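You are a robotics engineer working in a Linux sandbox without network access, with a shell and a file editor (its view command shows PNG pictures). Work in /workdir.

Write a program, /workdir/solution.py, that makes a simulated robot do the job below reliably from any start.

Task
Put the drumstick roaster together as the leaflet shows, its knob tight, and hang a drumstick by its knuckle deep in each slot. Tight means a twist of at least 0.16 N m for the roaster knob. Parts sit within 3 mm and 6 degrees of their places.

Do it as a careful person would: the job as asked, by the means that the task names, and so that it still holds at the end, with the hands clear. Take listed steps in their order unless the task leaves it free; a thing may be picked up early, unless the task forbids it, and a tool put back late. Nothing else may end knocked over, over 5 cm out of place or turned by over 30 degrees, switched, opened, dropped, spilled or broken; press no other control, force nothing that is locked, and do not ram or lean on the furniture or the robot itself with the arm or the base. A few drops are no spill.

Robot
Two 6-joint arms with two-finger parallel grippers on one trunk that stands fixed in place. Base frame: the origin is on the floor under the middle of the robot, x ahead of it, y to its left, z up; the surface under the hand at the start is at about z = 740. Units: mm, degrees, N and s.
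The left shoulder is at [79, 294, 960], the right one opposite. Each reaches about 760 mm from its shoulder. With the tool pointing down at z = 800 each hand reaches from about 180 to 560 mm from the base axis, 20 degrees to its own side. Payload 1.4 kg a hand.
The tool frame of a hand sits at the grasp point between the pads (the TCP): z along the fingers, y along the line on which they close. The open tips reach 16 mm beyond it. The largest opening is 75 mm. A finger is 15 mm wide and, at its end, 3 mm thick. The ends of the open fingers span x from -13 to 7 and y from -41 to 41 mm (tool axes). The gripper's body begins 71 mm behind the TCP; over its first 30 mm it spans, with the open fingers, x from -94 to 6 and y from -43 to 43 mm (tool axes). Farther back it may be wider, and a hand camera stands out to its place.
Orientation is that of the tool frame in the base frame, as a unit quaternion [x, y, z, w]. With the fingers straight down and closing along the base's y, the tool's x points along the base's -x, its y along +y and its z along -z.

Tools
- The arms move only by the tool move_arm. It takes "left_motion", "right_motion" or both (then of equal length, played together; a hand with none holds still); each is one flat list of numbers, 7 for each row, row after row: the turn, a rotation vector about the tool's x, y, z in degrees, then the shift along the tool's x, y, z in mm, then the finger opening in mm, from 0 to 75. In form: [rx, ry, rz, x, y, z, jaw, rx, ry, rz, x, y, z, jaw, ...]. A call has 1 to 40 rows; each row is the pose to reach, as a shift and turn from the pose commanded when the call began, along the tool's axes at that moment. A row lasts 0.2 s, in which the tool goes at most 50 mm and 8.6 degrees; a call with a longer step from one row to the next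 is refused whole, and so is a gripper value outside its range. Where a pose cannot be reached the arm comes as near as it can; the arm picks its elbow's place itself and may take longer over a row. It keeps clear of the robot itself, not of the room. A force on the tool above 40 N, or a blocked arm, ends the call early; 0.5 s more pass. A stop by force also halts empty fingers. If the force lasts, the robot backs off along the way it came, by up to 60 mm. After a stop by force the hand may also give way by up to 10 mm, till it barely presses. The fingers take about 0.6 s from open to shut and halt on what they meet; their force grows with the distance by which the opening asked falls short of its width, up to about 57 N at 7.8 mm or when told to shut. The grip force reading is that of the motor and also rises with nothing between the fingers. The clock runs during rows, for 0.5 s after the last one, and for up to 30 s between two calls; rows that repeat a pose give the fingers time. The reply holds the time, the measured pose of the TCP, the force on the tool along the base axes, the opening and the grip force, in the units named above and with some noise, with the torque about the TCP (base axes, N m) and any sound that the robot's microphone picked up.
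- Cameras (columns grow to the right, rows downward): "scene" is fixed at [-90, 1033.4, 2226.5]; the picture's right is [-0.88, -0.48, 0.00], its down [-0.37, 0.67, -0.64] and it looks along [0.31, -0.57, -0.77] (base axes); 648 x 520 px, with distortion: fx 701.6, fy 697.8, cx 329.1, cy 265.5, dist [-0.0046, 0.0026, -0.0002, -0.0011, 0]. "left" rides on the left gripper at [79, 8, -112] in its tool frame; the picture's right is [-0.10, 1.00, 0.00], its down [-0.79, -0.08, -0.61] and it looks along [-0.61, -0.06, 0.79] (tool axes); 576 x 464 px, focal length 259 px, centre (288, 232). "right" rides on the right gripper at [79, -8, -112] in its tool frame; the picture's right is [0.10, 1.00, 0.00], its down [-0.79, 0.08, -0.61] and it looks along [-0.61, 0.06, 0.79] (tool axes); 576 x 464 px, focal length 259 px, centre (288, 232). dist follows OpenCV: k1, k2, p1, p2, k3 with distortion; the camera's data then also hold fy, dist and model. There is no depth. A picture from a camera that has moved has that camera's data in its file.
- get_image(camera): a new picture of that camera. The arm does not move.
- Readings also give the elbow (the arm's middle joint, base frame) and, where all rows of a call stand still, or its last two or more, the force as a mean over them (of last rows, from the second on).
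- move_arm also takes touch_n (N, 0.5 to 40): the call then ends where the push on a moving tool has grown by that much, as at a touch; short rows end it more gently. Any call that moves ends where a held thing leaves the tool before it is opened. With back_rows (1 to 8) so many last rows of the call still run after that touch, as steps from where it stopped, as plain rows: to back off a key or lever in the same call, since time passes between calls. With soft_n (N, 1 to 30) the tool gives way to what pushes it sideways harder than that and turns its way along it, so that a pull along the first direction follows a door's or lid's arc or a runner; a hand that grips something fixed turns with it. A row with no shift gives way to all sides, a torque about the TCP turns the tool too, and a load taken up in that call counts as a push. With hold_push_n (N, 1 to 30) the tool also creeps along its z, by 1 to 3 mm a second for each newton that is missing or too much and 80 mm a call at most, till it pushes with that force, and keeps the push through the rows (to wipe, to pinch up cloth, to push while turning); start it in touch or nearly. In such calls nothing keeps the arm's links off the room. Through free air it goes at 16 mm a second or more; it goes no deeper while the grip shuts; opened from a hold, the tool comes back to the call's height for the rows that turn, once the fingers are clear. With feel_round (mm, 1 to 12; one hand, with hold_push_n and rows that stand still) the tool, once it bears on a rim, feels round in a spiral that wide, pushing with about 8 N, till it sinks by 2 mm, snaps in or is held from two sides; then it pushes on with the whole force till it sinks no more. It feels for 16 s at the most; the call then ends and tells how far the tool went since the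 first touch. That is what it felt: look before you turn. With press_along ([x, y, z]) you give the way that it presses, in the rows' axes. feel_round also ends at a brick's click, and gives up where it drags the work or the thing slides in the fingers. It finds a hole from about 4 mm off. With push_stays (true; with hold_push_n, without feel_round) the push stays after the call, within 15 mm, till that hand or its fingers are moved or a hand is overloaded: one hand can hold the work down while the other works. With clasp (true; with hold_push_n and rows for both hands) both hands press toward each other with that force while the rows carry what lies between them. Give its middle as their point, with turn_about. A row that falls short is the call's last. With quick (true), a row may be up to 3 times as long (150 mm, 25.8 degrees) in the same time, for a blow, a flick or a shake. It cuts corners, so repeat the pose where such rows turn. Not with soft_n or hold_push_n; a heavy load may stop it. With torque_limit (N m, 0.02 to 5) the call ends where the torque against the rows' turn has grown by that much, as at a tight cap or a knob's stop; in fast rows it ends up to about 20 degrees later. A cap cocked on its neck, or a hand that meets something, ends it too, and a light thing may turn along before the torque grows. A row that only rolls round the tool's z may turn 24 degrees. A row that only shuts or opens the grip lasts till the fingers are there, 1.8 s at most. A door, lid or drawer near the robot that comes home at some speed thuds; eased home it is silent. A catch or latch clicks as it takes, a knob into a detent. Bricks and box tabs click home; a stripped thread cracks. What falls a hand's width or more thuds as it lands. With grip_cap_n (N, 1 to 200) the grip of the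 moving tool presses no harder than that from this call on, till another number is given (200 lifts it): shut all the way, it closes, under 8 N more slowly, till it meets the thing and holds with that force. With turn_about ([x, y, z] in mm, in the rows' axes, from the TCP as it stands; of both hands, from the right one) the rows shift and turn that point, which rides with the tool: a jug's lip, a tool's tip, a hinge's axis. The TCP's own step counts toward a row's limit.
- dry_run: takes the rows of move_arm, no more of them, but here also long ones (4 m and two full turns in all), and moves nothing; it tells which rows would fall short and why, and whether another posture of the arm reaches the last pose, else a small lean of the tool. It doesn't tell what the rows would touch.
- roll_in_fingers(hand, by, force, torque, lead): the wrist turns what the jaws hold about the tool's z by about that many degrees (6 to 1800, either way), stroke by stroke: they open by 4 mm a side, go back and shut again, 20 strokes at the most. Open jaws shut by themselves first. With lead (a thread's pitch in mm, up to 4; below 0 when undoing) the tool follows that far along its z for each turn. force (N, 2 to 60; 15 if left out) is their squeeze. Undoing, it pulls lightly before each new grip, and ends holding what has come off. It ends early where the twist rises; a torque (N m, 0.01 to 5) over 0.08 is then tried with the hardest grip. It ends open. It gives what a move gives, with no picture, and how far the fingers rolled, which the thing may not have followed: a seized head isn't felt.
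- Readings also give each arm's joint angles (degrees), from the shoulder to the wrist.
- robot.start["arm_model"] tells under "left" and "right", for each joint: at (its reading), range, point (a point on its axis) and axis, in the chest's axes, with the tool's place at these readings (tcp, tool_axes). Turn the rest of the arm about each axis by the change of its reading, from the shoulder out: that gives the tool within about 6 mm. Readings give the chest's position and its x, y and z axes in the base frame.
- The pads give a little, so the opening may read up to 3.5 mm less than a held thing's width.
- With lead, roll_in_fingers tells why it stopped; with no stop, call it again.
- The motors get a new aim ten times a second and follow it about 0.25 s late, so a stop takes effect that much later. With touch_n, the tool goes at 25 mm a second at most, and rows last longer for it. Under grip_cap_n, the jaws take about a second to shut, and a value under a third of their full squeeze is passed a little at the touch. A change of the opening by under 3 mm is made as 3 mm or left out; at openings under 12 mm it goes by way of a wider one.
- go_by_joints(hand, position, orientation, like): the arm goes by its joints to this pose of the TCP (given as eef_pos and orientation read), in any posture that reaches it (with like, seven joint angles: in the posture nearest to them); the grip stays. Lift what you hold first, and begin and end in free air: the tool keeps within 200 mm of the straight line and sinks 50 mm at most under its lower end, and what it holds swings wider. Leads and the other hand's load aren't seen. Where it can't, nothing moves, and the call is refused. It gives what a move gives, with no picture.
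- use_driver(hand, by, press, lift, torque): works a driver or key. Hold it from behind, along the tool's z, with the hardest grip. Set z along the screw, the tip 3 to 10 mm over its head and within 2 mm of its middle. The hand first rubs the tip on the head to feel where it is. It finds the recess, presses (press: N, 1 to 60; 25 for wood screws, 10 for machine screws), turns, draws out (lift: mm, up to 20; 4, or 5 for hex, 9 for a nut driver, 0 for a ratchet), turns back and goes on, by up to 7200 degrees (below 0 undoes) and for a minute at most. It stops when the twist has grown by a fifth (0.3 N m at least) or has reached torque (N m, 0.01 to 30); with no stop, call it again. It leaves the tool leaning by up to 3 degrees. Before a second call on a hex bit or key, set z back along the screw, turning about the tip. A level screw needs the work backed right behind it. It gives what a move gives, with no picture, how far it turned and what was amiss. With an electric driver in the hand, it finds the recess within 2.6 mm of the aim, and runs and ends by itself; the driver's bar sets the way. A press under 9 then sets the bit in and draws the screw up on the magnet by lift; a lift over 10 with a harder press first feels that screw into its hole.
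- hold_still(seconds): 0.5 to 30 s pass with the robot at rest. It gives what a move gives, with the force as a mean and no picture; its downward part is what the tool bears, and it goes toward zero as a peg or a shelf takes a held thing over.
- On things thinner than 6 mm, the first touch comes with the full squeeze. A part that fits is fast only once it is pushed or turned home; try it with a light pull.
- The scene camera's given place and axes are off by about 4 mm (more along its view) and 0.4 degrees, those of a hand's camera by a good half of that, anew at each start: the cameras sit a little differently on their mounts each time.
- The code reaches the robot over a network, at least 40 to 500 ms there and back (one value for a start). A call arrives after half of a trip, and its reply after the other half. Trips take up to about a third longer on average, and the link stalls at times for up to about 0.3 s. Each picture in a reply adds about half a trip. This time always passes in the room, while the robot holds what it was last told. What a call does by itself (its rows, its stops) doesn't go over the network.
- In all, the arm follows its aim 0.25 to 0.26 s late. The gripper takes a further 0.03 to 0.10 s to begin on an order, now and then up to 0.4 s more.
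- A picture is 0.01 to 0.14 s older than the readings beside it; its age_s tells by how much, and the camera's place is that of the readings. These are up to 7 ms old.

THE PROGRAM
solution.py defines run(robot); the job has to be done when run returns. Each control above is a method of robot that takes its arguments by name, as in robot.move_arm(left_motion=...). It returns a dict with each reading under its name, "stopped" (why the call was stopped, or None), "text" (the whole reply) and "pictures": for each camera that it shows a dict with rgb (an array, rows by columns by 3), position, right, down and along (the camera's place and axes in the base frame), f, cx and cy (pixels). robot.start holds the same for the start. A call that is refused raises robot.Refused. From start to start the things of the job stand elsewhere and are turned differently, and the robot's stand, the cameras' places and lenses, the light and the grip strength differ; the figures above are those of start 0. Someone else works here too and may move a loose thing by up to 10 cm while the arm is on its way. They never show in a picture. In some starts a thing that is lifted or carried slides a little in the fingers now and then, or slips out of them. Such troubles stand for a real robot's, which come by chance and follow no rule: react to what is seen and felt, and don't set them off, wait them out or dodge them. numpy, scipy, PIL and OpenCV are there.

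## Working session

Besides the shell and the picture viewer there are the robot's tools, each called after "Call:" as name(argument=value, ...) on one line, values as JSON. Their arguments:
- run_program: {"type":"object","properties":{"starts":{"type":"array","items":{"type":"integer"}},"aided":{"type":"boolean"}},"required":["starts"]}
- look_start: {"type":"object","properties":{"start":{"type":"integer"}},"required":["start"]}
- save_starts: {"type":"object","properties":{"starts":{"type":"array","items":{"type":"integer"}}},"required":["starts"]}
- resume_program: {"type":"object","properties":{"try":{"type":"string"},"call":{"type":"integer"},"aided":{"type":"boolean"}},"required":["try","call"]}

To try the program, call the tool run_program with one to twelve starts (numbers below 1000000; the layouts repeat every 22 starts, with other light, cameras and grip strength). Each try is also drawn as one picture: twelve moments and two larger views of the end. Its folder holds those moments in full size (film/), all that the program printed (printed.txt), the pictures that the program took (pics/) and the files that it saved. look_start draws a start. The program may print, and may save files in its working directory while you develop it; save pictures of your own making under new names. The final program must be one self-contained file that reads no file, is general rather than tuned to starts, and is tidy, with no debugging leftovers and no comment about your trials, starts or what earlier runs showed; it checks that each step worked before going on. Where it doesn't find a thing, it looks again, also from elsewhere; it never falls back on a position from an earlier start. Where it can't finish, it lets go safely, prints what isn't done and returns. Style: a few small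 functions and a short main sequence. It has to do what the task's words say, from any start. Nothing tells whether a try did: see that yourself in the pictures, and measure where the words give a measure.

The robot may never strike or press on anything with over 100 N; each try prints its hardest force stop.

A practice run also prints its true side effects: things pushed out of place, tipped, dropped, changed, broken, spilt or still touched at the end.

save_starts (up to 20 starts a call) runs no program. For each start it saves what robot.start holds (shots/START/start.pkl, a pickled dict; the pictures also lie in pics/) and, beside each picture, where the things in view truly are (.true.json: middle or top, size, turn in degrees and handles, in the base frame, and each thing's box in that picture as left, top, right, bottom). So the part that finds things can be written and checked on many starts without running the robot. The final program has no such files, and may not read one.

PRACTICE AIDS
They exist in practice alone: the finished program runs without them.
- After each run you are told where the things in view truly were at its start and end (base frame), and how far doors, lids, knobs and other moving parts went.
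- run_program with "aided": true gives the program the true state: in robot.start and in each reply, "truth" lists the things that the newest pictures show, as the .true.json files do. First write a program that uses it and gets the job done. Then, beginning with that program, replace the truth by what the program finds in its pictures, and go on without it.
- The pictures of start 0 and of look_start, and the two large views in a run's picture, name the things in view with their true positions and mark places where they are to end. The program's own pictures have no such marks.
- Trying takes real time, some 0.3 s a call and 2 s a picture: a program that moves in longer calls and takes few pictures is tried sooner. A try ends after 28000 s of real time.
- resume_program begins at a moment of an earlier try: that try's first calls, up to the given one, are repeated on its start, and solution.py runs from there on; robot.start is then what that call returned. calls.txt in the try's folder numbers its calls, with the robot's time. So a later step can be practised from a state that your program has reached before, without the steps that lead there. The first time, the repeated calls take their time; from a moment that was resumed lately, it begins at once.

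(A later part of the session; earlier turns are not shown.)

```bash
cd /workdir; cat src/g_arm.py src/h_cell.py
```

```text
# ---------------------------------------------------------------- an arm

OPEN = 75
FRICTION = np.array([0.2, 0.8, 0.6, 0.42, 0.32, 0.27])   # by how much a joint must be overcommanded to start it
DROOP = np.array([0, -0.08, -0.22, 0.08, 0.08, 0])
SOFTNESS = np.array([0.7, 0.7, 0.7, 5, 5, 5])            # how far it yields to each N m


class Arm:
    """Moves an arm to true poses, making up for its errors and for the friction in its joints."""

    def __init__(self, robot, side):
        self.robot, self.side, self.chain = robot, side, Chain(robot.start, side)
        self.outward = np.sign(self.chain.base[1])
        self.command, self.opening = read_pose(robot.start, side), OPEN
        self.droop, self.drag = DROOP, np.zeros(6)
        self.held, self.hold, self.load = None, None, 0
        self.note(robot.start)

    @property
    def angles(self):
        return self.read + self.chain.bend(self.read, self.load) - np.eye(6)[0] * SWING_PLAY * self.drag

    @property
    def tool(self):
        return self.chain.forward(self.angles)[0]

    @property
    def hand(self):
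        return Body(gripper(self.width), self.tool)

    def note(self, reply):
        self.read = self.chain.from_read(read_pose(reply, self.side))
        self.width, self.force = reply[self.side + "_grip_width"], np.array(reply[self.side + "_wrist_force"])
        self.torque = np.array(reply[self.side + "_torque"])
        if self.held:
            self.held.pose = self.tool @ self.hold

    def send(self, commands, **options):
        """Play commanded poses, one to a row, or to more rows where the step is too long."""
        pairs = list(zip([self.command, *commands], commands))
        counts = [int(max(norm(difference(*pair).reshape(2, 3), axis=1) / (49, 8.4))) + 1 for pair in pairs]
        commands = np.vstack([between(*pair, np.arange(1, count + 1) / count) for pair, count in zip(pairs, counts)])
        for first in range(0, len(commands), 40):
            steps = inverse(self.command) @ commands[first:first + 40]
            rows = np.c_[turn_vector(steps), steps[:, :3, 3], np.full(len(steps), self.opening)]
            reply = self.robot.move_arm(**{self.side + "_motion": rows.round(4).ravel().tolist()}, **options)
            self.note(reply)
            if reply["stopped"] or "out of reach" in reply["text"]:
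                log('STOP', reply["stopped"], [l for l in reply["text"].split("\n") if "out of reach" in l])
                self.anchor(bool(reply["stopped"]))
                raise Trouble(f"the {self.side} arm was stopped: {reply['stopped'] or 'out of reach'}")
            self.command = commands[first:first + 40][-1]

    def anchor(self, done):
        """Make the pose that the arm has the commanded one, after a call that ended somewhere on its way."""
        self.command = self.chain.as_read(self.read)
        if not done:
            with contextlib.suppress(self.robot.Refused):
                self.note(self.robot.go_by_joints(hand=self.side, position=self.command[:3, 3].tolist(),
                                                  orientation=Rotation.from_matrix(self.command[:3, :3]).as_quat().tolist()))

    def command_for(self, angles):
        """The joint angles to command, friction aside, for these true ones."""
        carried = self.chain.error_terms(angles, self.load)[1] - self.chain.error_terms(angles, 0)[1] if self.load else 0
        return angles - self.chain.bend(angles - self.chain.errors[:6], self.load) + self.droop - SOFTNESS * carried

    def play(self, path, **options):
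        """Go through true joint angles, one set to a row."""
        commands, last = [], self.angles
        for angles in path:
            self.drag = np.where(abs(angles - last) > 0.015, np.sign(angles - last), self.drag)
            last = np.where(abs(angles - last) > 0.015, angles, last)
            commands.append(self.command_for(angles) + (0.6 * FRICTION + np.eye(6)[0] * SWING_PLAY) * self.drag)
        self.send(self.chain.as_read(np.clip(commands + commands[-1:], *LIMITS.T)), **options)

    def shiver(self, path, sizes, **options):
        """Go through true joint angles with a shiver of these sizes, which frees the joints of their friction."""
        shiver = np.outer(sizes * (-1.0) ** np.arange(len(sizes)), FRICTION * (1, 1, -1, 1, 1, 1))
        commands = np.array([self.command_for(angles) for angles in path]) + shiver
        self.drag = np.zeros(6)
        self.send(self.chain.as_read(np.clip(commands, *LIMITS.T)), **options)

    def follow(self, corners, pace=30, **options):
        """Go by way of these joint angles, at `pace` mm a row, easing in and out."""
        corners = np.vstack([self.angles, corners])
        fine = np.vstack([np.linspace(a, b, 12, endpoint=False) for a, b in zip(corners, corners[1:])] + [corners[-1]])
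        tools = self.chain.forward(fine)[0]
        turns = norm(turn_vector(inverse(tools[:-1]) @ tools[1:]), axis=1)
        way = np.r_[0, np.cumsum(np.maximum(norm(np.diff(tools[:, :3, 3], axis=0), axis=1) / pace, turns / min(6, pace / 2)) + 1e-6)]
        count = int(way[-1] + min(way[-1], 2)) + 1
        steps = np.minimum(np.minimum(np.arange(count, 0, -1), np.arange(1, count + 1)), 3)
        marks = np.cumsum(steps) / steps.sum() * way[-1]
        self.play(np.array([np.interp(marks, way, column) for column in fine.T]).T, **options)

    def solve(self, tools):
        angles = self.chain.solve(tools)
        if np.min(joint_room(angles - self.chain.errors[:6])) < 0.5:
            raise Trouble(f"a pose is beyond the {self.side} arm's reach")
        return angles

    def slide(self, *tools, pace=12, **options):
        """Go through these poses of the tool in straight lines."""
        stops = [self.tool, *tools]
        self.follow(self.solve(np.vstack([between(a, b, np.arange(1, 7) / 6) for a, b in zip(stops, stops[1:])])), pace, **options)

    def settle(self, tool, size=4, within=(1, 2), tries=3):
        """Go to a pose nearby, till the tool is within so much of it sideways and in height."""
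        angles, sizes = self.solve(tool), np.r_[np.geomspace(size, 1, int(2.3 * size)), 0]
        if norm(difference(self.tool, tool)) > 7:
            self.slide(tool)
        for _ in range(tries):
            self.shiver([angles] * len(sizes), sizes)
            gap = difference(self.tool, tool)
            if norm(gap[:2]) < within[0] and abs(gap[2]) < within[1]:
                break
            self.droop = self.droop + 0.75 * (angles - self.angles)

    def grip(self, opening, force=200):
        self.opening = opening
        self.send(self.command[None], grip_cap_n=force)

    def look(self):
        picture = self.robot.get_image(camera=self.side)["pictures"][self.side]
        self.read = self.chain.from_read(picture_pose(picture) @ inverse(self.chain.mount))
        if self.held:
            self.held.pose = self.tool @ self.hold
        return View(picture, self.chain, self.read, self.drag[0], self.width, self.load)

    def balls(self, angles, opening=None, coarse=False):
        """Centres and radii of balls that outline the arm, for each set of joint angles."""
        tools, joints, axes = self.chain.forward(angles)
        hand = COARSE_HAND if coarse else hand_balls(self.width if opening is None else opening)
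        links = np.concatenate([np.linspace(joints[:, k], joints[:, k + 1], 6, axis=1) for k in (1, 2, 3)]
                               + [joints[:, 4:5] + 45 * axes[:, 4:5]], 1)[:, 3:]
        return np.concatenate([apply(tools, hand[:, :3]), links], 1), np.r_[hand[:, 3], np.full(links.shape[1], 42)]


# ---------------------------------------------------------------- the work place

def gaps_to(bodies, centres, radii, most=40, table=True):
    """The least gap between the balls and the bodies or the table, for each set of centres."""
    gaps = np.minimum(centres[..., 2] - TABLE * table - radii, most)
    radii = np.broadcast_to(radii, gaps.shape)
    for body in bodies:
        near = ((centres - body.middle) ** 2).sum(-1) < (body.shape.reach + most + radii) ** 2
        if near.any():
            gaps[near] = np.minimum(gaps[near], body.distance(centres[near]) - radii[near])
    return gaps.min(-1)


class Cell:
    """The two arms and what is known of the things around them."""

    def __init__(self, robot):
        self.arms = self.left, self.right = Arm(robot, "left"), Arm(robot, "right")
        self.things, self.scan = [], None

    def other(self, arm):
        return self.left if arm is self.right else self.right

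    def all(self, shape):
        return [thing for thing in self.things if thing.shape is shape]

    def scenery(self, *but):
        return [thing for thing in self.things if thing not in but]

    def room(self, arm, angles, opening=None, but=()):
        """How far the arm stays from the things, for each set of joint angles."""
        return gaps_to(self.scenery(*but) + [TRUNK], *arm.balls(angles, opening))

    def apart(self, arm, angles, others=()):
        """How far the arm stays from the other one, as that stands and at these joint angles of its own."""
        other = self.other(arm)
        (centres, radii), (balls, widths) = arm.balls(angles, coarse=True), other.balls(np.array([other.angles, *others]), coarse=True)
        return np.min([(norm(centres[:, :, None] - b, axis=-1) - radii[:, None] - widths).min((1, 2)) for b in balls], axis=0) - 15

    def clearance(self, arm, angles):
        """How far the arm, with what it carries, stays from the things and the other arm."""
        gaps, other = [self.room(arm, angles, but=[arm.held]), self.apart(arm, angles)], self.other(arm)
        if arm.held:
            skin = apply(arm.chain.forward(angles)[0] @ arm.hold, arm.held.shape.skin)
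            gaps.append(gaps_to(self.scenery(arm.held) + [TRUNK, other.hand], skin, 0))
        return np.min(gaps, axis=0)

    def route(self, arm, goal, margin=18):
        """Joint angles to go by, so as to reach the goal clear of everything."""
        ends = np.array([arm.angles, goal])
        end_tools, end_gaps = arm.chain.forward(ends)[0], self.clearance(arm, ends)

        def clear(first, second):
            angles = np.linspace(first, second, int(abs(second - first).max() / 1.5) + 2)
            gone = norm(arm.chain.forward(angles)[0][:, None, :3, 3] - end_tools[:, :3, 3], axis=-1)
            return np.all(self.clearance(arm, angles) >= np.minimum(margin, (end_gaps - 1 + 0.15 * gone).min(1)))

        if clear(*ends):
            return ends[1:]
        for count in (150, 600):
            shares = DICE.choice([0, 1, 0.25, 0.5, 0.75], count, p=[0.3, 0.3, 0.1, 0.2, 0.1])[:, None]
            tools = arm.chain.forward(ends[0] + shares * (ends[1] - ends[0]))[0]
            shifts = (DICE.normal(size=(count, 3)) * (60, 60, 50) + (-25, 0, 70)) * DICE.uniform(0.3, 1.8, (count, 1))
            nodes = arm.chain.solve(moved(tools, shifts))
            nodes = nodes[joint_room(nodes - arm.chain.errors[:6]) > 3]
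            nodes = np.vstack([ends, nodes[self.clearance(arm, nodes) > margin + 3]])
            costs, checked = norm((nodes[:, None] - nodes) * (1.5, 1.5, 1.5, 0.7, 0.5, 0.4), axis=-1) + 5, set()
            for _ in range(count):
                before, order = dijkstra(costs, indices=0, return_predecessors=True)[1], [1]
                while before[order[0]] >= 0:
                    order.insert(0, before[order[0]])
                if order[0] != 0:
                    break
                for a, b in zip(order, order[1:]):
                    if (a, b) not in checked and not clear(nodes[a], nodes[b]):
                        costs[a, b] = costs[b, a] = 0
                        break
                    checked.add((a, b))
                else:
                    return nodes[order[1:]]
        raise Trouble(f"there is no clear way for the {arm.side} arm")

    def go(self, arm, tool, pace=30):
        """Bring the tool to a pose; the other arm makes way if need be."""
        goal, other = arm.solve(tool), self.other(arm)
        if not other.held and self.apart(arm, np.linspace(arm.angles, goal, 10)[1:]).min() < 15:
            other.follow(self.route(other, other.solve(parked(other))))
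        arm.follow(self.route(arm, goal), pace)


def station(arm, swing, radius, height, pitch, yaw=0, roll=0):
    """A pose of the tool about the arm's shoulder; angles count outward."""
    swing, yaw, roll = arm.outward * np.array([swing, yaw, roll])
    return pose(arm.chain.base * (1, 1, 0) + radius * level(swing) + (TABLE + height) * UP, aim(pitch, swing + yaw, roll))


def parked(arm):
    return station(arm, 40, 300, 260, 20)
```

```bash
cd /workdir; cat src/i_find.py src/j_grip.py
```

```text
# ---------------------------------------------------------------- finding things

def template(shape, sector):
    """Some points and directions of the edges that show from a sector round the shape."""
    if sector not in shape.templates:
        body, eye = Body(shape, np.eye(4)), shape.middle + aim(*np.multiply(sector, 15))[:, 2] * (350 + shape.reach)
        points, directions = body.edges(eye, max(3, shape.reach / 15))
        seen = np.flatnonzero(in_sight(points, eye, [body]))
        seen = seen[np.linspace(0, len(seen) - 1, min(len(seen), 64)).astype(int)]
        shape.templates[sector] = points[seen], directions[seen]
    return shape.templates[sector]


def match_template(shape, rest, spots, view):
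    """For the shape, resting so, at each spot: the summed edge strength and the share of it in view."""
    middles = spots + apply(rest, shape.middle)
    toward = unit(view.eye - middles) @ rest[:3, :3]
    sectors = np.c_[np.arccos(-toward[:, 2]) / RAD, heading(toward.T)] / 15
    sectors[:, 1] *= np.isin(sectors[:, 0].round(), (0, 12), invert=True)
    sectors, sums = sectors.round().astype(int) @ (100, 1) + 50, np.zeros((len(spots), 2))
    live = view.inside(view.project(middles), -shape.reach / 3) & (norm(view.eye - middles, axis=1) < 620 + shape.reach)
    for sector in np.unique(sectors[live]):
        rows = np.flatnonzero(live & (sectors == sector))
        points, directions = template(shape, (sector // 100, sector % 100 - 50))
        points, directions = apply(rest, points), directions @ rest[:3, :3].T
        along = unit((view.slopes(points + spots[rows].mean(0)) @ directions[..., None])[..., 0])
        doubled = np.c_[along[:, 1] ** 2 - along[:, 0] ** 2, -2 * along[:, 0] * along[:, 1]]
        local = np.float32((spots[rows] - view.eye) @ view.pose[:3, :3])[:, None] + np.float32(points @ view.pose[:3, :3])
        found = lookup(view.field, local[..., :2] * (view.focal / np.maximum(local[..., 2:], 1)) + np.float32(view.centre))
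        sums[rows] = np.c_[found[..., :2].reshape(len(rows), -1) @ np.float32(doubled).ravel(), found[..., 2].sum(1)] / len(points)
    return sums * (400 / np.maximum(norm(view.eye - middles, axis=1), 300))[:, None] ** 2


def best_views(views, body, count=5):
    shown = [v for v in views if lookup(v.field, v.project(apply(body.pose, body.shape.skin)))[:, 2].mean() > 0.5]
    return sorted(shown, key=lambda v: norm(v.eye - body.middle))[:count]


def own_spread(body, aside, up, lean, twist):
    """The spread of a pose that may be off sideways and in height, and turned across and about the body's axis."""
    about_middle = np.block([[np.eye(3), cross_matrix(body.middle - body.place) * RAD], [np.zeros((3, 3)), np.eye(3)]])
    return about_middle @ block_diag(np.diag([aside, aside, up]), body.pose[:3, :3] * (lean, lean, twist))


def fit(body, views, scenery, spread):
    """Fit a body to the pictures, near the pose that it has; `spread` tells how far that may be off."""
    spread, start = own_spread(body, *spread) if np.ndim(spread) == 1 else spread, body.pose
    body.support = 0
    if views:
        search(body, views, scenery, spread)
        search(body, views, scenery, spread / 3)
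        refine([body], views, scenery, [(start, spread)])
    return body


def standing(period=1, step=1, height=0):
    return pose(UP * height, spin(np.arange(0, period, step)))


def lying(foot, top, length, step, period=360):
    """Poses of a thing on its side, with its axis this high at its foot and its top."""
    axes = aim(90 + np.arcsin((top - foot) / length) / RAD, np.arange(0, period, step), 180)
    return pose(UP * foot - axes[:, :, 2] * (length / 2, length / 2, 0), axes)


def overturned(shape, period=1, step=1):
    return pose(UP * shape.height, spin(np.arange(0, period, step)) @ turn((180, 0, 0)))


# How each thing usually rests, and how else it may.
RESTS = {PAN: [standing(180, 20)],
         WHEEL: [standing(90, 5, 12), standing(90, 5), overturned(WHEEL, 45, 5)],
         DRUMSTICK: [lying(29, 14, 122, 10)],
         TRAY: [standing(180, 3)],
         LEAFLET: [standing(360, 4)[np.r_[-8:9]]],
         HOLDER: [standing(90, 8)],
         KNOB: [standing(), overturned(KNOB), lying(18.6, 18.6, 26, 15)],
         TUBE: [standing(), lying(15.5, 15.5, 70, 8, 180)],
         CUP: [standing(), overturned(CUP), lying(28, 28, 32, 12)],
         LID: [standing(), overturned(LID), lying(22, 7.5, 21, 12)],
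         POST: [standing(90, 18), standing(90, 18, 8), lying(18, 7, 181, 4)]}


class Scan:
    """Pictures of the whole table, with maps of where things stand out from it."""
    LOW, SIZE, STEP = np.array([180, -880]), (250, 510), 3

    def __init__(self, views):
        self.views, self.maps = views, {}
        self.cells = np.indices(self.SIZE).reshape(2, -1).T
        self.spots = np.c_[self.LOW + self.STEP * self.cells, np.full(len(self.cells), TABLE)]
        self.bare = cv2.morphologyEx(np.uint8(self.share(0, 3) < 0.4), cv2.MORPH_OPEN, np.ones((7, 7))) > 0
        self.top = Outline(cv2.boxPoints(cv2.minAreaRect(np.float32(self.spots[self.bare.ravel(), :2]))))

    def share(self, height, channel):
        """For each spot, at this height: the share of the views in which that channel of the field is set."""
        key = 4 * round(height / 4), channel
        if key not in self.maps:
            free, marked = sum(lookup(v.field, v.project(self.spots + UP * key[0]))[:, [2, channel]] for v in self.views).T
            self.maps[key] = np.where(free > 0.5, marked / np.maximum(free, 0.5), np.nan).reshape(self.SIZE)
        return self.maps[key]

    def clear_of(self, bodies):
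        """A map of the spots that these bodies don't cover."""
        clear = np.ones(self.SIZE, np.uint8)
        for body in bodies:
            cells = (apply(body.pose, body.shape.skin)[:, :2] - self.LOW) / self.STEP
            hull = cv2.convexHull(np.int32(cells[:, ::-1]))
            cv2.polylines(cv2.fillConvexPoly(clear, hull, 0), [hull], True, 0, 3)
        return clear > 0

    def at(self, image, points):
        cells = ((points[..., :2] - self.LOW) / self.STEP).round().astype(int)
        return image[tuple(np.clip(cells, 0, np.subtract(self.SIZE, 1)).T)].T

    def candidates(self, shape, rests, area, count):
        """The poses in the area at which the shape best matches the pictures, each well apart from the others."""
        stride, found = 1 if shape.radius < 40 and shape is not DRUMSTICK else 2, []
        spots = self.spots[(self.cells % stride == 0).all(1) & area.ravel() & (self.top.distance(self.spots[:, :2]) < 0)]
        shares = {DRUMSTICK: (0.15, 0.35, 0.55), LEAFLET: (0.05,)}.get(shape, (0.15, 0.5, 0.95))
        for rest in rests:
            busy = spots
            for point in apply(rest, np.outer(shares, UP * shape.height)):
                busy = busy[self.at(area & (self.share(point[2], 4 if shape is DRUMSTICK else 3) > 0.55), busy + point)]
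            strength, shown = sum(match_template(shape, rest, busy, v) for v in self.views).T
            scores = strength / (shown + 0.2)
            found += [(scores[k], moved(rest, busy[k])) for k in np.argsort(-scores)[:150]]
        poses, middles = [], np.zeros((0, 6))
        for _, where in sorted(found, key=lambda f: -f[0]):
            ends = apply(where, [(0, 0, 0), UP * shape.height]).ravel()
            if len(poses) < count and np.all(norm(middles - ends, axis=1) > 0.3 * shape.reach + 6):
                poses.append(where)
                middles = np.vstack([middles, ends])
        return poses

    def find(self, shape, rests, area, known, count):
        """Bodies of this shape, fitted to the pictures."""
        poses, flat = self.candidates(shape, rests, area, count), 5 < tilt(rests[0]) < 175
        rolls = (0, 30, 60) if flat and shape is POST else (0,)
        bodies = [Body(shape, where @ pose(axes=spin(roll))) for where in poses for roll in rolls]
        for body in bodies:
            lean = 3 if flat else 2 if shape is WHEEL else 0.4
            fit(body, best_views(self.views, body), known, (4, 5 if shape is PAN else 2.5, lean, 2 if shape in (TRAY, LEAFLET, WHEEL) else 7))
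        return bodies


STATIONS = np.array([(48, 300, 250, 8, 0, 0), (42, 380, 260, 32, -35, 0), (22, 250, 270, 0, 0, -30), (12, 370, 250, 30, 30, 10),
                     (-8, 270, 250, 4, 0, 30), (-12, 380, 270, 36, -25, -15), (-38, 300, 250, 6, 0, -15),
                     (-42, 400, 250, 30, 30, 10), (-48, 420, 280, 40, -10, 25)])
UNSEEN = Body(Shape("unseen", 1000, 190, block((230, -900, 0), (900, 900, 185))), pose(TABLE * UP))


def survey(cell, swing=0):
    """Pictures of the whole table, from well above it."""
    known, views = cell.things, []
    for arm in cell.arms:
        cell.go(arm, parked(arm))
    cell.things = known + [UNSEEN]
    try:
        for arm in cell.arms:
            for where in STATIONS[2 if arm is cell.left else 0:]:
                cell.go(arm, station(arm, where[0] + swing, *where[1:]))
                views.append(arm.look())
            cell.go(arm, parked(arm))
    finally:
        cell.things = known
    return views


def take_stock(cell, scan, shapes):
    """Look in the scan for those of these things that aren't known: first on the bare table, then on other things."""
    for shape in shapes:
        missing, found = (SLOTS if shape is DRUMSTICK else 1) - len(cell.all(shape)), []
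        small = [body for body in cell.things if body.shape.radius < 40]
        areas = [scan.clear_of([b for b in cell.things if b.shape is not TRAY or shape is not DRUMSTICK]), scan.clear_of(small)]
        if shape is TRAY and cell.all(DRUMSTICK):
            middle = np.median([body.middle for body in cell.all(DRUMSTICK)], axis=0)
            areas.insert(0, (norm(scan.spots - middle, axis=1) < 60).reshape(scan.SIZE))
        for area, rests in itertools.product(areas, RESTS[shape]):
            if sum(body.support > (0.42 if shape.radius > 100 else 0.5) for body in found) < missing:
                found = distinct(found + scan.find(shape, rests, area, cell.things, 1 + 2 * missing))
        cell.things += [body for body in found if body.support > 0.42][:missing]


def distinct(bodies):
    """The bodies, the best borne out first, without those that are another one over again."""
    kept = []
    for body in sorted(bodies, key=lambda body: -body.support):
        if all(norm(body.middle - other.middle) > body.shape.radius for other in kept):
            kept.append(body)
    return kept


def level_frame(cell, views):
    """Shift and tilt the arms' frame so that the things found stand on the table's top."""
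    feet = np.array([b.place for b in cell.things if b.shape in (PAN, HOLDER, TRAY, CUP, LID, TUBE, KNOB) and tilt(b.pose) < 5])
    middle = feet.mean(0)
    terms, heights, weights = np.c_[feet[:, :2] - middle[:2], np.ones(len(feet))], feet[:, 2] - TABLE, np.ones(len(feet))
    for _ in range(5):
        plane = np.linalg.solve(terms.T * weights @ terms + np.diag([100 ** 2, 100 ** 2, 0]), terms.T * weights @ heights)
        weights = 1 / (1 + (heights - terms @ plane) ** 2)
    change = pose(middle - UP * plane[2], turn(np.array([-plane[1], plane[0], 0]) / RAD)) @ pose(-middle)
    for body in cell.things:
        body.pose = change @ body.pose
    for arm in cell.arms:
        arm.chain.frame = change @ arm.chain.frame
    for view in views:
        view.from_readings()


def get_bearings(cell):
    """Calibrate the arms and find the things on the table."""
    views = survey(cell)
    for arm in cell.arms:
        calibrate_mount([view for view in views if view.chain is arm.chain])
    calibrate(views)
    for shapes in ([PAN], RESTS):
        take_stock(cell, Scan(views), shapes)
        level_frame(cell, views)
    cell.scan = Scan(views)


# ---------------------------------------------------------------- choosing grips

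# For each part: in how many ways round it may be gripped, its width there, and the heights at which to grip it.
GRIPS = {PAN: (4, 27, (24,)), POST: (4, 14.7, (105, 125, 145)), CUP: (24, 56, (16, 21)), LID: (24, 34, (18.5, 20.5)),
         TUBE: (24, 31, (35, 52)), WHEEL: (4, 31.7, (14, 16.5)), KNOB: (24, 37.2, (14,))}
PAD = 8      # how far beyond the TCP a part touches the pads
BACK = 60    # how far back the hand comes from


def ajar(shape):
    """The opening with which the fingers pass round a part."""
    return min(GRIPS[shape][1] + (16 if shape is LID else 22), OPEN)


@functools.cache
def grips(shape):
    """Poses of the tool in the part's frame, by kind of grip and by the way round."""
    ways, width, heights = GRIPS[shape]
    axes = aim(np.arange(-172.5, 181, 7.5)[:, None], np.arange(ways) * 360 / ways)
    tools = np.vstack([pose(UP * height - PAD * axes[..., 2], axes) for height in heights])
    balls = hand_balls(width + 4)
    gaps = [(shape.distance(apply(tool, balls[:, :3])) - balls[:, 3]) for tool in tools[:, 0]]
    return tools[[gap.min() > 1.2 and gap[balls[:, 3] > 0].min() > 4 for gap in gaps]]


def grip_costs(cell, arm, body, tools, rise):
    """What speaks against each pose of the tool, for a hand that leaves it both backward and upward."""
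    stops = arm.chain.solve(np.stack([tools, tools @ pose(-BACK * UP), moved(tools, rise * UP)]))
    joints, costs = joint_room(stops - arm.chain.errors[:6]).min(0), np.full(tools.shape[:-2], np.inf)
    good = (joints > 3) & (tools[..., 2, 2] < 0.1)
    if good.any():
        gaps = cell.room(arm, stops[:2, good].reshape(-1, 6), ajar(body.shape), [body]).reshape(2, -1).min(0)
        stretch = np.exp((-stops[..., good, 2].min(0) - 60) / 8)
        lean = 1 + tools[good][:, 2, 2] + 0.5 * (stops[0, good, 5] / 90) ** 2
        costs[good] = np.where(gaps > 3, 8 / joints[good] + 8 / np.maximum(gaps, 3) + stretch + lean, np.inf)
    return costs


def best_grips(cell, body, where, rise=30, drops=(0,)):
    """For each arm and kind of grip on the body at this pose: the least cost, and the tool's pose for it."""
    tools = np.concatenate([moved(where @ grips(body.shape), drop * UP) for drop in drops], 1)
    drop = np.repeat(drops, GRIPS[body.shape][0])
    costs = np.array([grip_costs(cell, arm, body, tools, (rise - drop)[:, None]) + drop / 40 for arm in cell.arms])
    return costs.min(2), tools[np.arange(len(tools)), costs.argmin(2)]


def best_way(cell, arm, goal, rise, drops=(0,)):
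    """The pose, as good as the goal or right above it, to which the arm can best bring what it holds."""
    ways = GRIPS[arm.held.shape][0]
    poses = np.array([moved(goal @ pose(axes=spin(np.arange(ways) * 360 / ways)), drop * UP) for drop in drops])
    drop = np.array(drops)[:, None]
    costs = grip_costs(cell, arm, arm.held, poses @ inverse(arm.hold), (rise - drop)[..., None]) + drop / 40
    if costs.min() == np.inf:
        raise Trouble(f"the {arm.held.shape.name} can't be brought to its place as it is held")
    return poses.reshape(-1, 4, 4)[costs.argmin()]


def free_spots(cell, body, count=3):
    """Bare spots within easy reach, where there is the most room."""
    spots = cell.scan.spots[(cell.scan.cells % 5 == 0).all(1)]
    room = np.minimum(gaps_to(cell.scenery(body), spots[:, None] + UP * 10, 0, 130, table=False), -2 * cell.scan.top.distance(spots[:, :2]))
    worth = room - 0.4 * np.min([abs(norm(spots[:, :2] - arm.chain.base[:2], axis=1) - 370) for arm in cell.arms], axis=0)
    for _ in range(count):
        yield spots[worth.argmax()]
        worth[norm(spots - spots[worth.argmax()], axis=1) < 120] = -np.inf


def stopovers(cell, body):
    """Poses in which the body could be put down, so as to be gripped anew."""
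    shape = body.shape
    rests = [rests[::max(1, len(rests) // 10)] for rests in RESTS[shape] if tilt(rests[0]) < 175]
    rests = np.vstack(rests[shape is WHEEL:][::2 if shape is POST else 1])
    poses = [moved(rest, spot) for spot in free_spots(cell, body) for rest in rests]
    return [where for where in poses if gaps_to(cell.scenery(body), apply(where, shape.skin), 0, table=False) > 15]


def plan(cell, body, goal, rise, drops=(0,)):
    """The arm and the tool's pose for gripping the body, and a stopover if that grip won't do for the goal."""
    (here, tools), there = best_grips(cell, body, body.pose), best_grips(cell, body, goal, rise, drops)[0]
    costs, stopover = here + there, None
    if costs.min() > 10:
        poses = stopovers(cell, body)
        stops = np.array([best_grips(cell, body, where)[0] for where in poses] + [np.full(here.shape, np.inf)])
        onward = (stops + there).min((1, 2))
        onward = np.minimum(onward, ((stops[:, None] + stops).min((2, 3)) + onward).min(1) + 3)
        ways = here + stops + onward[:, None, None] + 3
        if ways.min() < costs.min():
            best = ways.min((1, 2)).argmin()
            costs, stopover = ways[best], poses[best]
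    if costs.min() == np.inf:
        raise Trouble(f"no grip will do for the {body.shape.name}")
    side, kind = np.unravel_index(costs.argmin(), costs.shape)
    plan.cost = costs.min()
    return cell.arms[side], tools[side, kind], stopover
```

```bash
cd /workdir; cat src/k_handle.py src/l_build.py dev/tail.py dev/x1.py dev/x2.py dev/env.py dev/sn.py dev/lg.sh; ls runs | tail -30
```

```text
# ---------------------------------------------------------------- looking closely, picking up, putting down

def viewpoint(cell, arm, point, across=(0, 0, 0), others=(), count=1500):
    """A pose of the tool from which the camera sees the point from nearby, and across the direction given."""
    axes = aim(DICE.uniform(0, 80, count), heading(point - arm.chain.base) + DICE.uniform(-80, 80, count), DICE.uniform(-25, 25, count))
    rays = unit(np.c_[DICE.uniform(-0.3, 0.3, count), DICE.uniform(-0.55, -0.15, count), np.ones(count)])
    seen = apply(arm.chain.mount, rays * DICE.uniform(190, 380, (count, 1)))
    tools = np.vstack([[arm.tool], pose(point - (axes @ seen[..., None])[..., 0], axes)])
    angles, cameras = arm.chain.solve(tools), tools @ arm.chain.mount
    rays, sight = unit(apply(inverse(cameras), point[None])[:, 0]), cameras[:, :3, 3] - point
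    costs = norm(sight, axis=1) / 150 + 3 / np.maximum(joint_room(angles), 0.01) + abs(unit(sight)[:, 2] - 0.45)
    costs += 2 * abs(unit(sight[:, :2]) @ unit(np.array(across[:2]))) + 10 * (rays @ unit(np.array([0, -0.35, 1])) < 0.93)
    costs[0] -= 0.6
    order = np.argsort(costs)[:300]
    order = order[(costs[order] < 10) & (cell.apart(arm, angles[order], others) > 25)]
    for index in order[cell.clearance(arm, angles[order]) > 25] if len(order) else ():
        if in_sight(point[None] + 25 * unit(sight[index]), point + sight[index], cell.things + [cell.other(arm).hand])[0]:
            return tools[index]
    raise Trouble(f"the {arm.side} camera can't get a view")


def watch(cell, arm, point, *args):
    tool = viewpoint(cell, arm, point, *args)
    if norm(difference(arm.tool, tool)) > 1:
        cell.go(arm, tool)


def check(body, least=0.42):
    if body.support < least:
        raise Trouble(f"the {body.shape.name} isn't where it should be")


def feel_hold(cell, arm):
    """Find out from the hand's camera how the held thing sits in the fingers; it may have slid down."""
    view, body, closing = arm.look(), arm.held, arm.tool[:3, 1]
    view.spread, fits = VIEW_SPREAD / 20, []
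    for slid in (0, 6, 12, 19, 26, 33, 40, 47):
        if not fits or max(guess.support for guess in fits) < 0.57:
            guess = Body(body.shape, moved(body.pose, slid * (closing * closing[2] - UP)))
            fits.append(fit(guess, [view], cell.scenery(body), (2, 2.5, 3 if slid else 2, 2)))
    best = max(fits, key=lambda guess: guess.support)
    log('hold', body.shape.name, [round(float(f.support), 2) for f in fits], difference(body.pose, best.pose), arm.width); snap('hold', [view], [best], cell)
    check(best)
    body.pose, arm.hold = best.pose, inverse(arm.tool) @ best.pose


def take_hold(cell, arm, body, tool, force):
    """Look at the body again and grip it."""
    grip, views = inverse(body.pose) @ tool, []
    arm.grip(OPEN)
    watch(cell, arm, body.middle)
    views.append(arm.look())
    cell.go(arm, tool @ pose(-BACK * UP))
    views.append(arm.look())
    was = body.pose
    views[0].spread, views[1].spread = 2 * VIEW_SPREAD, VIEW_SPREAD / 20
    fit(body, views, cell.scenery(body), (3, 1.5, 0.5 if tilt(body.pose) < 3 else 2, 2))
    log('pick', body.shape.name, body.support, difference(was, body.pose)); snap('pick', views, [body], cell)
    check(body)
    tool = body.pose @ grip
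    arm.grip(ajar(body.shape))
    arm.settle(tool @ pose(-30 * UP), within=(2, 3))
    arm.settle(tool, size=2.4, within=(2, 2), tries=2)
    log('at grip', difference(tool, arm.tool))
    arm.grip(0, force)
    log('gripped', arm.width, difference(tool, arm.tool))
    if abs(arm.width + 1 - GRIPS[body.shape][1]) > 3.5:
        raise Trouble(f"the fingers didn't close well on the {body.shape.name}")
    arm.held, arm.hold = body, inverse(arm.tool) @ moved(body.pose, tool[:3, 1] * ((arm.tool[:3, 3] - tool[:3, 3]) @ tool[:3, 1]))


def pick(cell, arm, body, tool):
    """Grip the body and lift it a little."""
    take_hold(cell, arm, body, tool, 200)
    arm.load, lifted = body.shape.mass, moved(arm.tool, 40 * UP)
    arm.slide(lifted, pace=8)
    log('lifted', difference(lifted, arm.tool))
    feel_hold(cell, arm)


def release(arm):
    """Let the held thing's weight off the arm, open the hand and draw it back."""
    here, arm.load, arm.droop = arm.angles, 0, DROOP
    arm.shiver([here] * 4, np.array([2, 2, 1.5, 0]))
    arm.grip(ajar(arm.held.shape))
    arm.held = None
    arm.slide(arm.tool @ pose(-BACK * UP))


# ---------------------------------------------------------------- putting the roaster together

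# For each part: the part that it goes in or on, and its height in that one's frame when it
# is over it, when it enters, and when it is home.
SEATS = {POST: (PAN, 36, 35, 7.5), CUP: (POST, 181, 164, 32), LID: (POST, 181, 164, 58),
         TUBE: (POST, 181, 164, 79.2), WHEEL: (POST, 181, 164, 149.3), KNOB: (POST, 181, 181, 167.3)}
DROPS = (0, 10, 20, 30, 40, 50)


def look_with_both(cell, arm, bodies, spreads):
    """Fit these bodies to a picture from each hand; the other arm's camera is the fixed one."""
    views, other = [arm.look(), cell.other(arm).look()], cell.other(arm)
    scenery, priors = cell.scenery(*bodies) + [arm.hand, other.hand], [(b.pose, s) for b, s in zip(bodies, spreads)]
    views[0].spread, views[1].spread = 3 * VIEW_SPREAD, VIEW_SPREAD / 10
    for body, spread in zip(bodies, spreads):
        search(body, views, scenery + bodies, spread)
    refine(bodies, views, scenery, priors)
    log('both', [(b.shape.name[-5:], round(float(b.support), 2), b.shown) for b in bodies], *[difference(p[0], b.pose) for p, b in zip(priors, bodies)], 'view', difference(views[0].pose, views[0].fitted)[:3])
    snap('both', views, bodies, cell, None, 80); tell(*bodies)
    if arm.held:
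        arm.hold = inverse(arm.tool) @ arm.held.pose


def base_spread(base):
    return np.diag([1.5, 1.5, 1, 0.5, 0.5, 2] if base.shape is POST else [1.5, 1.5, 1, 0.2, 0.2, 1])


def work_down(arm, start, end, radius):
    """Lower the tool with a shiver, circling ever wider, so that what it holds finds its way."""
    count = int(norm(difference(start, end)[:3]) / 1.2) + 1
    shares = np.linspace(0, 1, count)
    tools = moved(between(start, end, shares), level(40 * np.arange(count)) * radius * shares[:, None])
    arm.shiver(arm.solve(np.vstack([tools, [end] * 3])), np.r_[np.full(count, 2.2), 1.7, 1.2, 0])


def fit_part(cell, shape):
    """Bring a part to its seat."""
    below, over, enters, home = SEATS[shape]
    part, base = cell.all(shape)[0], cell.all(below)[0]
    goal, rise, drops = base.pose @ pose(home * UP), over + 20 - home, DROPS if shape in (CUP, LID, TUBE) else (0,)
    arm, tool, stopover = plan(cell, part, goal, rise, drops)
    log('PLAN', shape.name, arm.side, plan.cost, 'pitch', np.degrees(np.arccos(-tool[2, 2])) * np.sign(-tool[2, 0]), stopover)
    pick(cell, arm, part, tool)
    seat = inverse(base.pose) @ best_way(cell, arm, goal, rise, drops)
    log('drop', seat[2, 3] - home)

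    def tool_at(height):
        return base.pose @ pose(height * UP, seat[:3, :3]) @ inverse(arm.hold)

    mouth, hover, low = apply(base.pose, enters * UP), tool_at(over + 20), tool_at(seat[2, 3])
    cell.go(arm, moved(hover, unit((arm.chain.base - mouth) * (1, 1, 0)) * (shape.radius + 15)))
    stops = arm.solve(np.array([hover, low, low @ pose(-BACK * UP)]))
    watch(cell, cell.other(arm), mouth, arm.chain.camera(hover)[:3, 3] - mouth, stops)
    feel_hold(cell, arm)
    look_with_both(cell, arm, [part, base], [own_spread(part, 1.5, 1.5, 1, 1), base_spread(base)])
    check(part), check(base)
    arm.settle(tool_at(over + 14), within=(2, 3))
    for attempt in range(5):
        look_with_both(cell, arm, [part, base], [own_spread(part, 1, 1, 1, 1), base_spread(base) / 2])
        check(part)
        arm.settle(tool_at(enters + 8))
        log('hover', difference(tool_at(enters + 8), arm.tool), 'droop', arm.droop)
        work_down(arm, tool_at(enters + 8), tool_at(enters - 14), 2 + attempt)
        log('entered', difference(tool_at(enters - 14), arm.tool))
        if difference(tool_at(enters - 14), arm.tool)[2] < 7:
            break
        arm.settle(tool_at(over + 14), within=(2, 3))
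    else:
        raise Trouble(f"the {shape.name} won't go on")
    arm.slide(tool_at(seat[2, 3] - 2), pace=8)
    log('down', difference(tool_at(seat[2, 3]), arm.tool))
    release(arm)
    part.pose = base.pose @ pose(home * UP, seat[:3, :3])
    look_with_both(cell, arm, [part, base], [own_spread(part, 1, 4, 1.5, 2), base_spread(base)])
    log('SEAT', difference(base.pose @ pose(home * UP, seat[:3, :3]), part.pose))
    checkpoint(cell, 'done ' + shape.name)



# ======== dev tail
import pickle as _pk, sys as _sys, time as _time, os as _os, io as _io, traceback as _tb
np.set_printoptions(precision=2,suppress=True,linewidth=190)
_G=globals()
class _P(_pk.Pickler):
    def persistent_id(s,o):
        if isinstance(o,_Rec): return ('robot',)
        if isinstance(o,(Shape,Body)):
            for k,v in _G.items():
                if v is o and k.isupper(): return ('g',k)
        if isinstance(o,type) and _G.get(o.__name__) is o and o.__module__==Arm.__module__: return ('g',o.__name__)
    def reducer_override(s,o):
        t=type(o)
        if t.__module__==Arm.__module__ and _G.get(t.__name__) is t:
            d=dict(o.__dict__)
            if t is View: d.pop('logs',0); d.pop('field',0)
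            if t is Shape: d['templates']={}
            if t is Scan: d['maps']={}
            if t is Outline or t is Prism or t is Turned: pass
            return (object.__new__,(t,),d)
        return NotImplemented
def _dump(o,f):
    with open(f,'wb') as h: _P(h).dump(o)
def _load(f,robot=None):
    class U(_pk.Unpickler):
        def persistent_load(s,i): return robot if i[0]=='robot' else _G[i[1]]
    return U(open(f,'rb')).load()
class _Rec:
    def __init__(s,robot):
        s.r=robot; s.start=robot.start; s.Refused=robot.Refused; s.n=0; s.last=robot.start; s.t=robot.start.get('time',0); s.truth=robot.start.get('truth'); s.f=open('rec.pkl','wb'); _pk.dump(('start',{},dict(robot.start)),s.f)
    def __getattr__(s,name):
        def call(**k):
            r=getattr(s.r,name)(**k); s.n+=1; s.last=r; s.t=r.get('time',s.t); s.truth=r.get('truth') or s.truth
            _pk.dump((name,k,dict(r)),s.f); s.f.flush()
            if 'sound' in r['text'] or 'heard' in r['text']: log('SOUND',[l for l in r['text'].split('\n') if 'sound' in l or 'heard' in l])
            return r
        return call
_LOG=None; _R=None
def log(*a):
    global _LOG
    if _LOG is None: _LOG=open('log.txt','w')
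    print(f'[{_R.n} {_R.t:.0f}s {_time.process_time():.0f}c]' if _R else '',*[round(float(x),2) if isinstance(x,(float,np.floating)) else x for x in a],file=_LOG,flush=True)
def checkpoint(cell,tag):
    _dump((cell,tag,_R.n),f'cp_{_R.n}.pkl'); log('CHECKPOINT',tag,'call',_R.n)
def _begin(robot,cp=None):
    global _R
    _R=_Rec(robot)
    if cp:
        cell,tag,_R.n=_load(cp,_R)
        for a in cell.arms:
            if 'load' not in a.__dict__: a.load=0; a.droop=DROOP
        return cell
    return Cell(_R)
def draw(view,bodies,around=None,size=None,out=420,scenery=(),fitted=True,plain=False):
    keep=view.pose
    if fitted and hasattr(view,'fitted'): view.pose=view.fitted
    b=bodies[0]; c=view.project(b.middle if around is None else np.array(around,float)); r=size or b.shape.reach*1.1
    r=r*view.focal/max(20,((b.middle if around is None else around)-view.eye)@view.pose[:3,2]); k=out/(2*r)
    M=np.array([[-k,0,out/2+k*c[0]],[0,-k,out/2+k*c[1]]])
    im=cv2.warpAffine(view.rgb[:,:,::-1].copy(),M,(out,out),flags=cv2.INTER_CUBIC); im=(255*(im/255.)**0.6).astype(np.uint8)
    for b in ([] if plain else bodies):
        t=Trace(view,b,[*scenery,*bodies],3)
        for p,s in zip(t.pixels,t.support()):
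            q=M@np.r_[p,1]; cv2.circle(im,(int(q[0]*16),int(q[1]*16)),16,(0,255,255) if s>0.35 else (255,0,255),-1,cv2.LINE_AA,4)
    view.pose=keep
    return im
def snap(tag,views,bodies,cell,around=None,size=None):
    if _R is None: return
    _os.makedirs('snap',exist_ok=True); name=f'snap/{_R.n:04d}_{tag}'
    cv2.imwrite(name+'.jpg',np.hstack([draw(v,bodies,around,size or max(50,bodies[0].shape.reach*1.2),360,cell.scenery(*bodies)) for v in views]))
    _dump((views,bodies,cell.scenery(*bodies)),name+'.pkl')
def tell(*bodies):
    if _R is None or not _R.truth: return
    out=[]
    for b in bodies:
        c=[t for t in _R.truth if t['name'].endswith(b.shape.name) or (b.shape is TRAY and t['name']=='sheet pan')]
        if c:
            t=min(c,key=lambda t:norm(b.middle-t['centre'])); out.append(f"{b.shape.name[-5:]} {t['centre']} err {b.middle-t['centre']} tilt {t['tilt']}/{tilt(b.pose):.1f} yaw {t['yaw']:.0f}/{heading(b.pose[:,0]):.0f}")
    log('      true:',' | '.join(out))
def run(robot):
    cell=_begin(robot); get_bearings(cell); checkpoint(cell,'survey')
    try:
        for sh in (POST,CUP,LID,TUBE,WHEEL): fit_part(cell,sh)
    except Trouble as e: log('TROUBLE',e)
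def run(robot):
    cell=_begin(robot,'/workdir/runs/022_start1/cp_220.pkl'); arm=cell.right; L=cell.left
    knob,wheel,post=[cell.all(s)[0] for s in (KNOB,WHEEL,POST)]
    arm.load=0; arm.settle(arm.tool,tries=1); arm.held=None
    p=knob.middle.copy(); h=heading(p-arm.chain.base)
    def at(a,dz): return pose(p+UP*(9-dz),aim(0,h+a))
    for k in range(16):
        dz=min(k*0.5,8)
        arm.opening=50; arm.grip(50); arm.slide(at(0,dz),at(90,dz),pace=30); arm.settle(at(90,dz),2.4,tries=1)
        arm.grip(0,12); w=arm.width; t0=arm.torque[2]
        try: arm.slide(at(0,dz),at(-90,dz),pace=30,torque_limit=0.35); stop=0
        except Trouble as e: stop=1
        log(k,'w',w,_R.last['right_gripper_force'],'torque',t0,arm.torque[2],'lag',difference(at(-90,dz),arm.tool))
        v=L.look(); tell(knob,post); snap('roll',[v],[wheel],cell,p,40)
        if k==0: log([t for t in _R.truth if 'knob' in t['name']])
        if stop: break
    checkpoint(cell,'tight')
    arm.grip(50)
import sys,pickle,glob,json,time,os
exec(compile(''.join(open(f).read() for f in sorted(glob.glob('/workdir/src/*.py'))+['/workdir/dev/tail.py']),'/tmp/all.py','exec'))
open('/tmp/all.py','w').write(''.join(open(f).read() for f in sorted(glob.glob('/workdir/src/*.py'))+['/workdir/dev/tail.py']))
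sys.path.insert(0,'/workdir/dev')
from mont import mont
_LOG=sys.stdout
Chain.frame=np.eye(4)
load=_load; dump=_dump
def truth(s):
    T={}
    for k in (s%22,s%22+22):
      for f in glob.glob(f'/workdir/shots/{k}/pics/*.true.json'):
        for t in json.load(open(f))['things']: T[(t['name'],tuple(t['centre']))]=t
    return list(T.values())
def root(*a): return np.diag(np.array(a,float))
class Mock:
    class Refused(Exception): pass
    def __init__(s,n):
        s.start=pickle.load(open(f'/workdir/shots/{n}/start.pkl','rb')); s.T={k:read_pose(s.start,k) for k in('left','right')}; s.w={'left':75,'right':75}; s.t=0; s.n=0; s.pics=0
        s.ch={k:Chain(s.start,k) for k in s.T}
    def reply(s):
        r={'stopped':None,'text':'','time':s.t}
        for k,T in s.T.items(): r.update({k+'_eef_pos':T[:3,3],k+'_orientation':Rotation.from_matrix(T[:3,:3]).as_quat(),k+'_grip_width':s.w[k],k+'_wrist_force':[0,0,0],k+'_torque':[0,0,0],k+'_gripper_force':0})
        return r
    def move_arm(s,**k):
        s.n+=1
        for side in s.T:
            if side+'_motion' in k:
                R=np.array(k[side+'_motion']).reshape(-1,7); P=pose(R[:,3:6],turn(R[:,:3])); Q=np.concatenate([np.eye(4)[None],P]); D=inverse(Q[:-1])@Q[1:]
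                assert len(R)<=40 and norm(D[:,:3,3],axis=1).max()<=50 and norm(turn_vector(D),axis=1).max()<=8.6,(norm(D[:,:3,3],axis=1).max(),norm(turn_vector(D),axis=1).max())
                s.T[side]=s.T[side]@P[-1]; s.w[side]=R[-1,6]; s.t+=len(R)*.2+.8
        return s.reply()
    def get_image(s,camera):
        s.pics+=1; C=s.T[camera]@s.ch[camera].mount
        return {'text':'','pictures':{camera:{**s.start['pictures'][camera],'position':C[:3,3],'right':C[:3,0],'down':C[:3,1],'along':C[:3,2]}}}
def near(views,p,n=3): 
    vs=[v for v in views if v.inside(v.project(p),20) and in_sight(p[None],v.eye,[v.hand])[0]]
    return sorted(vs,key=lambda v:norm(v.eye-p))[:n]
def defaults(f):
    import inspect; return {k:v.default for k,v in inspect.signature(f).parameters.items()}
NAMES={'roaster pan':PAN,'roaster post':POST,'smoke cup':CUP,'smoke cup lid':LID,'spacer tube':TUBE,'slotted wheel':WHEEL,'roaster knob':KNOB,'post holder':HOLDER,'sheet pan':TRAY}
def true_bodies(s):
    return {NAMES[t['name']]:Body(NAMES[t['name']],pose((*t['centre'][:2],t['foot_top_z'][0]),spin(t['yaw']))) for t in truth(s) if t['name'] in NAMES and t['tilt']<2}
def records(run):
    f=open(glob.glob(f'/workdir/runs/{run}*/rec.pkl')[0],'rb'); out=[]
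    while True:
        try: out.append(pickle.load(f))
        except EOFError: return out
def joint_log(run,side='right'):
    R=records(run); st=R[0][2]; ch=Chain(st,side); cmd=read_pose(st,side); q0=ch.solve(cmd); out=[]
    for n,(name,k,r) in enumerate(R):
        if name=='move_arm' and side+'_motion' in k:
            M=np.array(k[side+'_motion']).reshape(-1,7); P=cmd@pose(M[:,3:6],turn(M[:,:3])); cmd=P[-1]; q=ch.solve(read_pose(r,side))
            out.append((n,ch.solve(P),q0,q,r)); q0=q
    return out
import sys,glob,cv2,numpy as np
fs=[f for p in sys.argv[2:] for f in sorted(glob.glob(f'/workdir/runs/{sys.argv[1]}*/snap/{p}.jpg'))]
T=[]
for f in fs:
    im=cv2.imread(f)
    for k in range(0,im.shape[1],360):
        t=im[:,k:k+360].copy(); cv2.putText(t,f.split('/')[3][4:]+' '+f.split('/')[-1][:-4],(3,14),0,.5,(0,0,255),1); T.append(t)
n=4 if len(T)>3 else len(T)
T+=[T[0]*0]*(-len(T)%n)
cv2.imwrite('/workdir/viz/m1.png',np.vstack([np.hstack(T[i:i+n]) for i in range(0,len(T),n)]))
#!/bin/bash
# lg.sh run pattern width
cat /workdir/runs/$1*/log.txt | grep -E "${2:-.}" | sed 's/np.float64//g; s/  */ /g; s/\[ /[/g; s/ \]/]/g' | cut -c1-${3:-200}
004_start0
005_start0
006_start0
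006_start7
007_start0
008_start0
009_start0
010_start0
011_start0
012_start19
012_start2
012_start3
012_start9
013_start13
014_start13
014_start4
015_start0
015_start13
016_start0
016_start13
017_start13
018_start4
019_start13
020_start1
020_start7
021_start1
021_start4
021_start7
022_start1
023_start1
```

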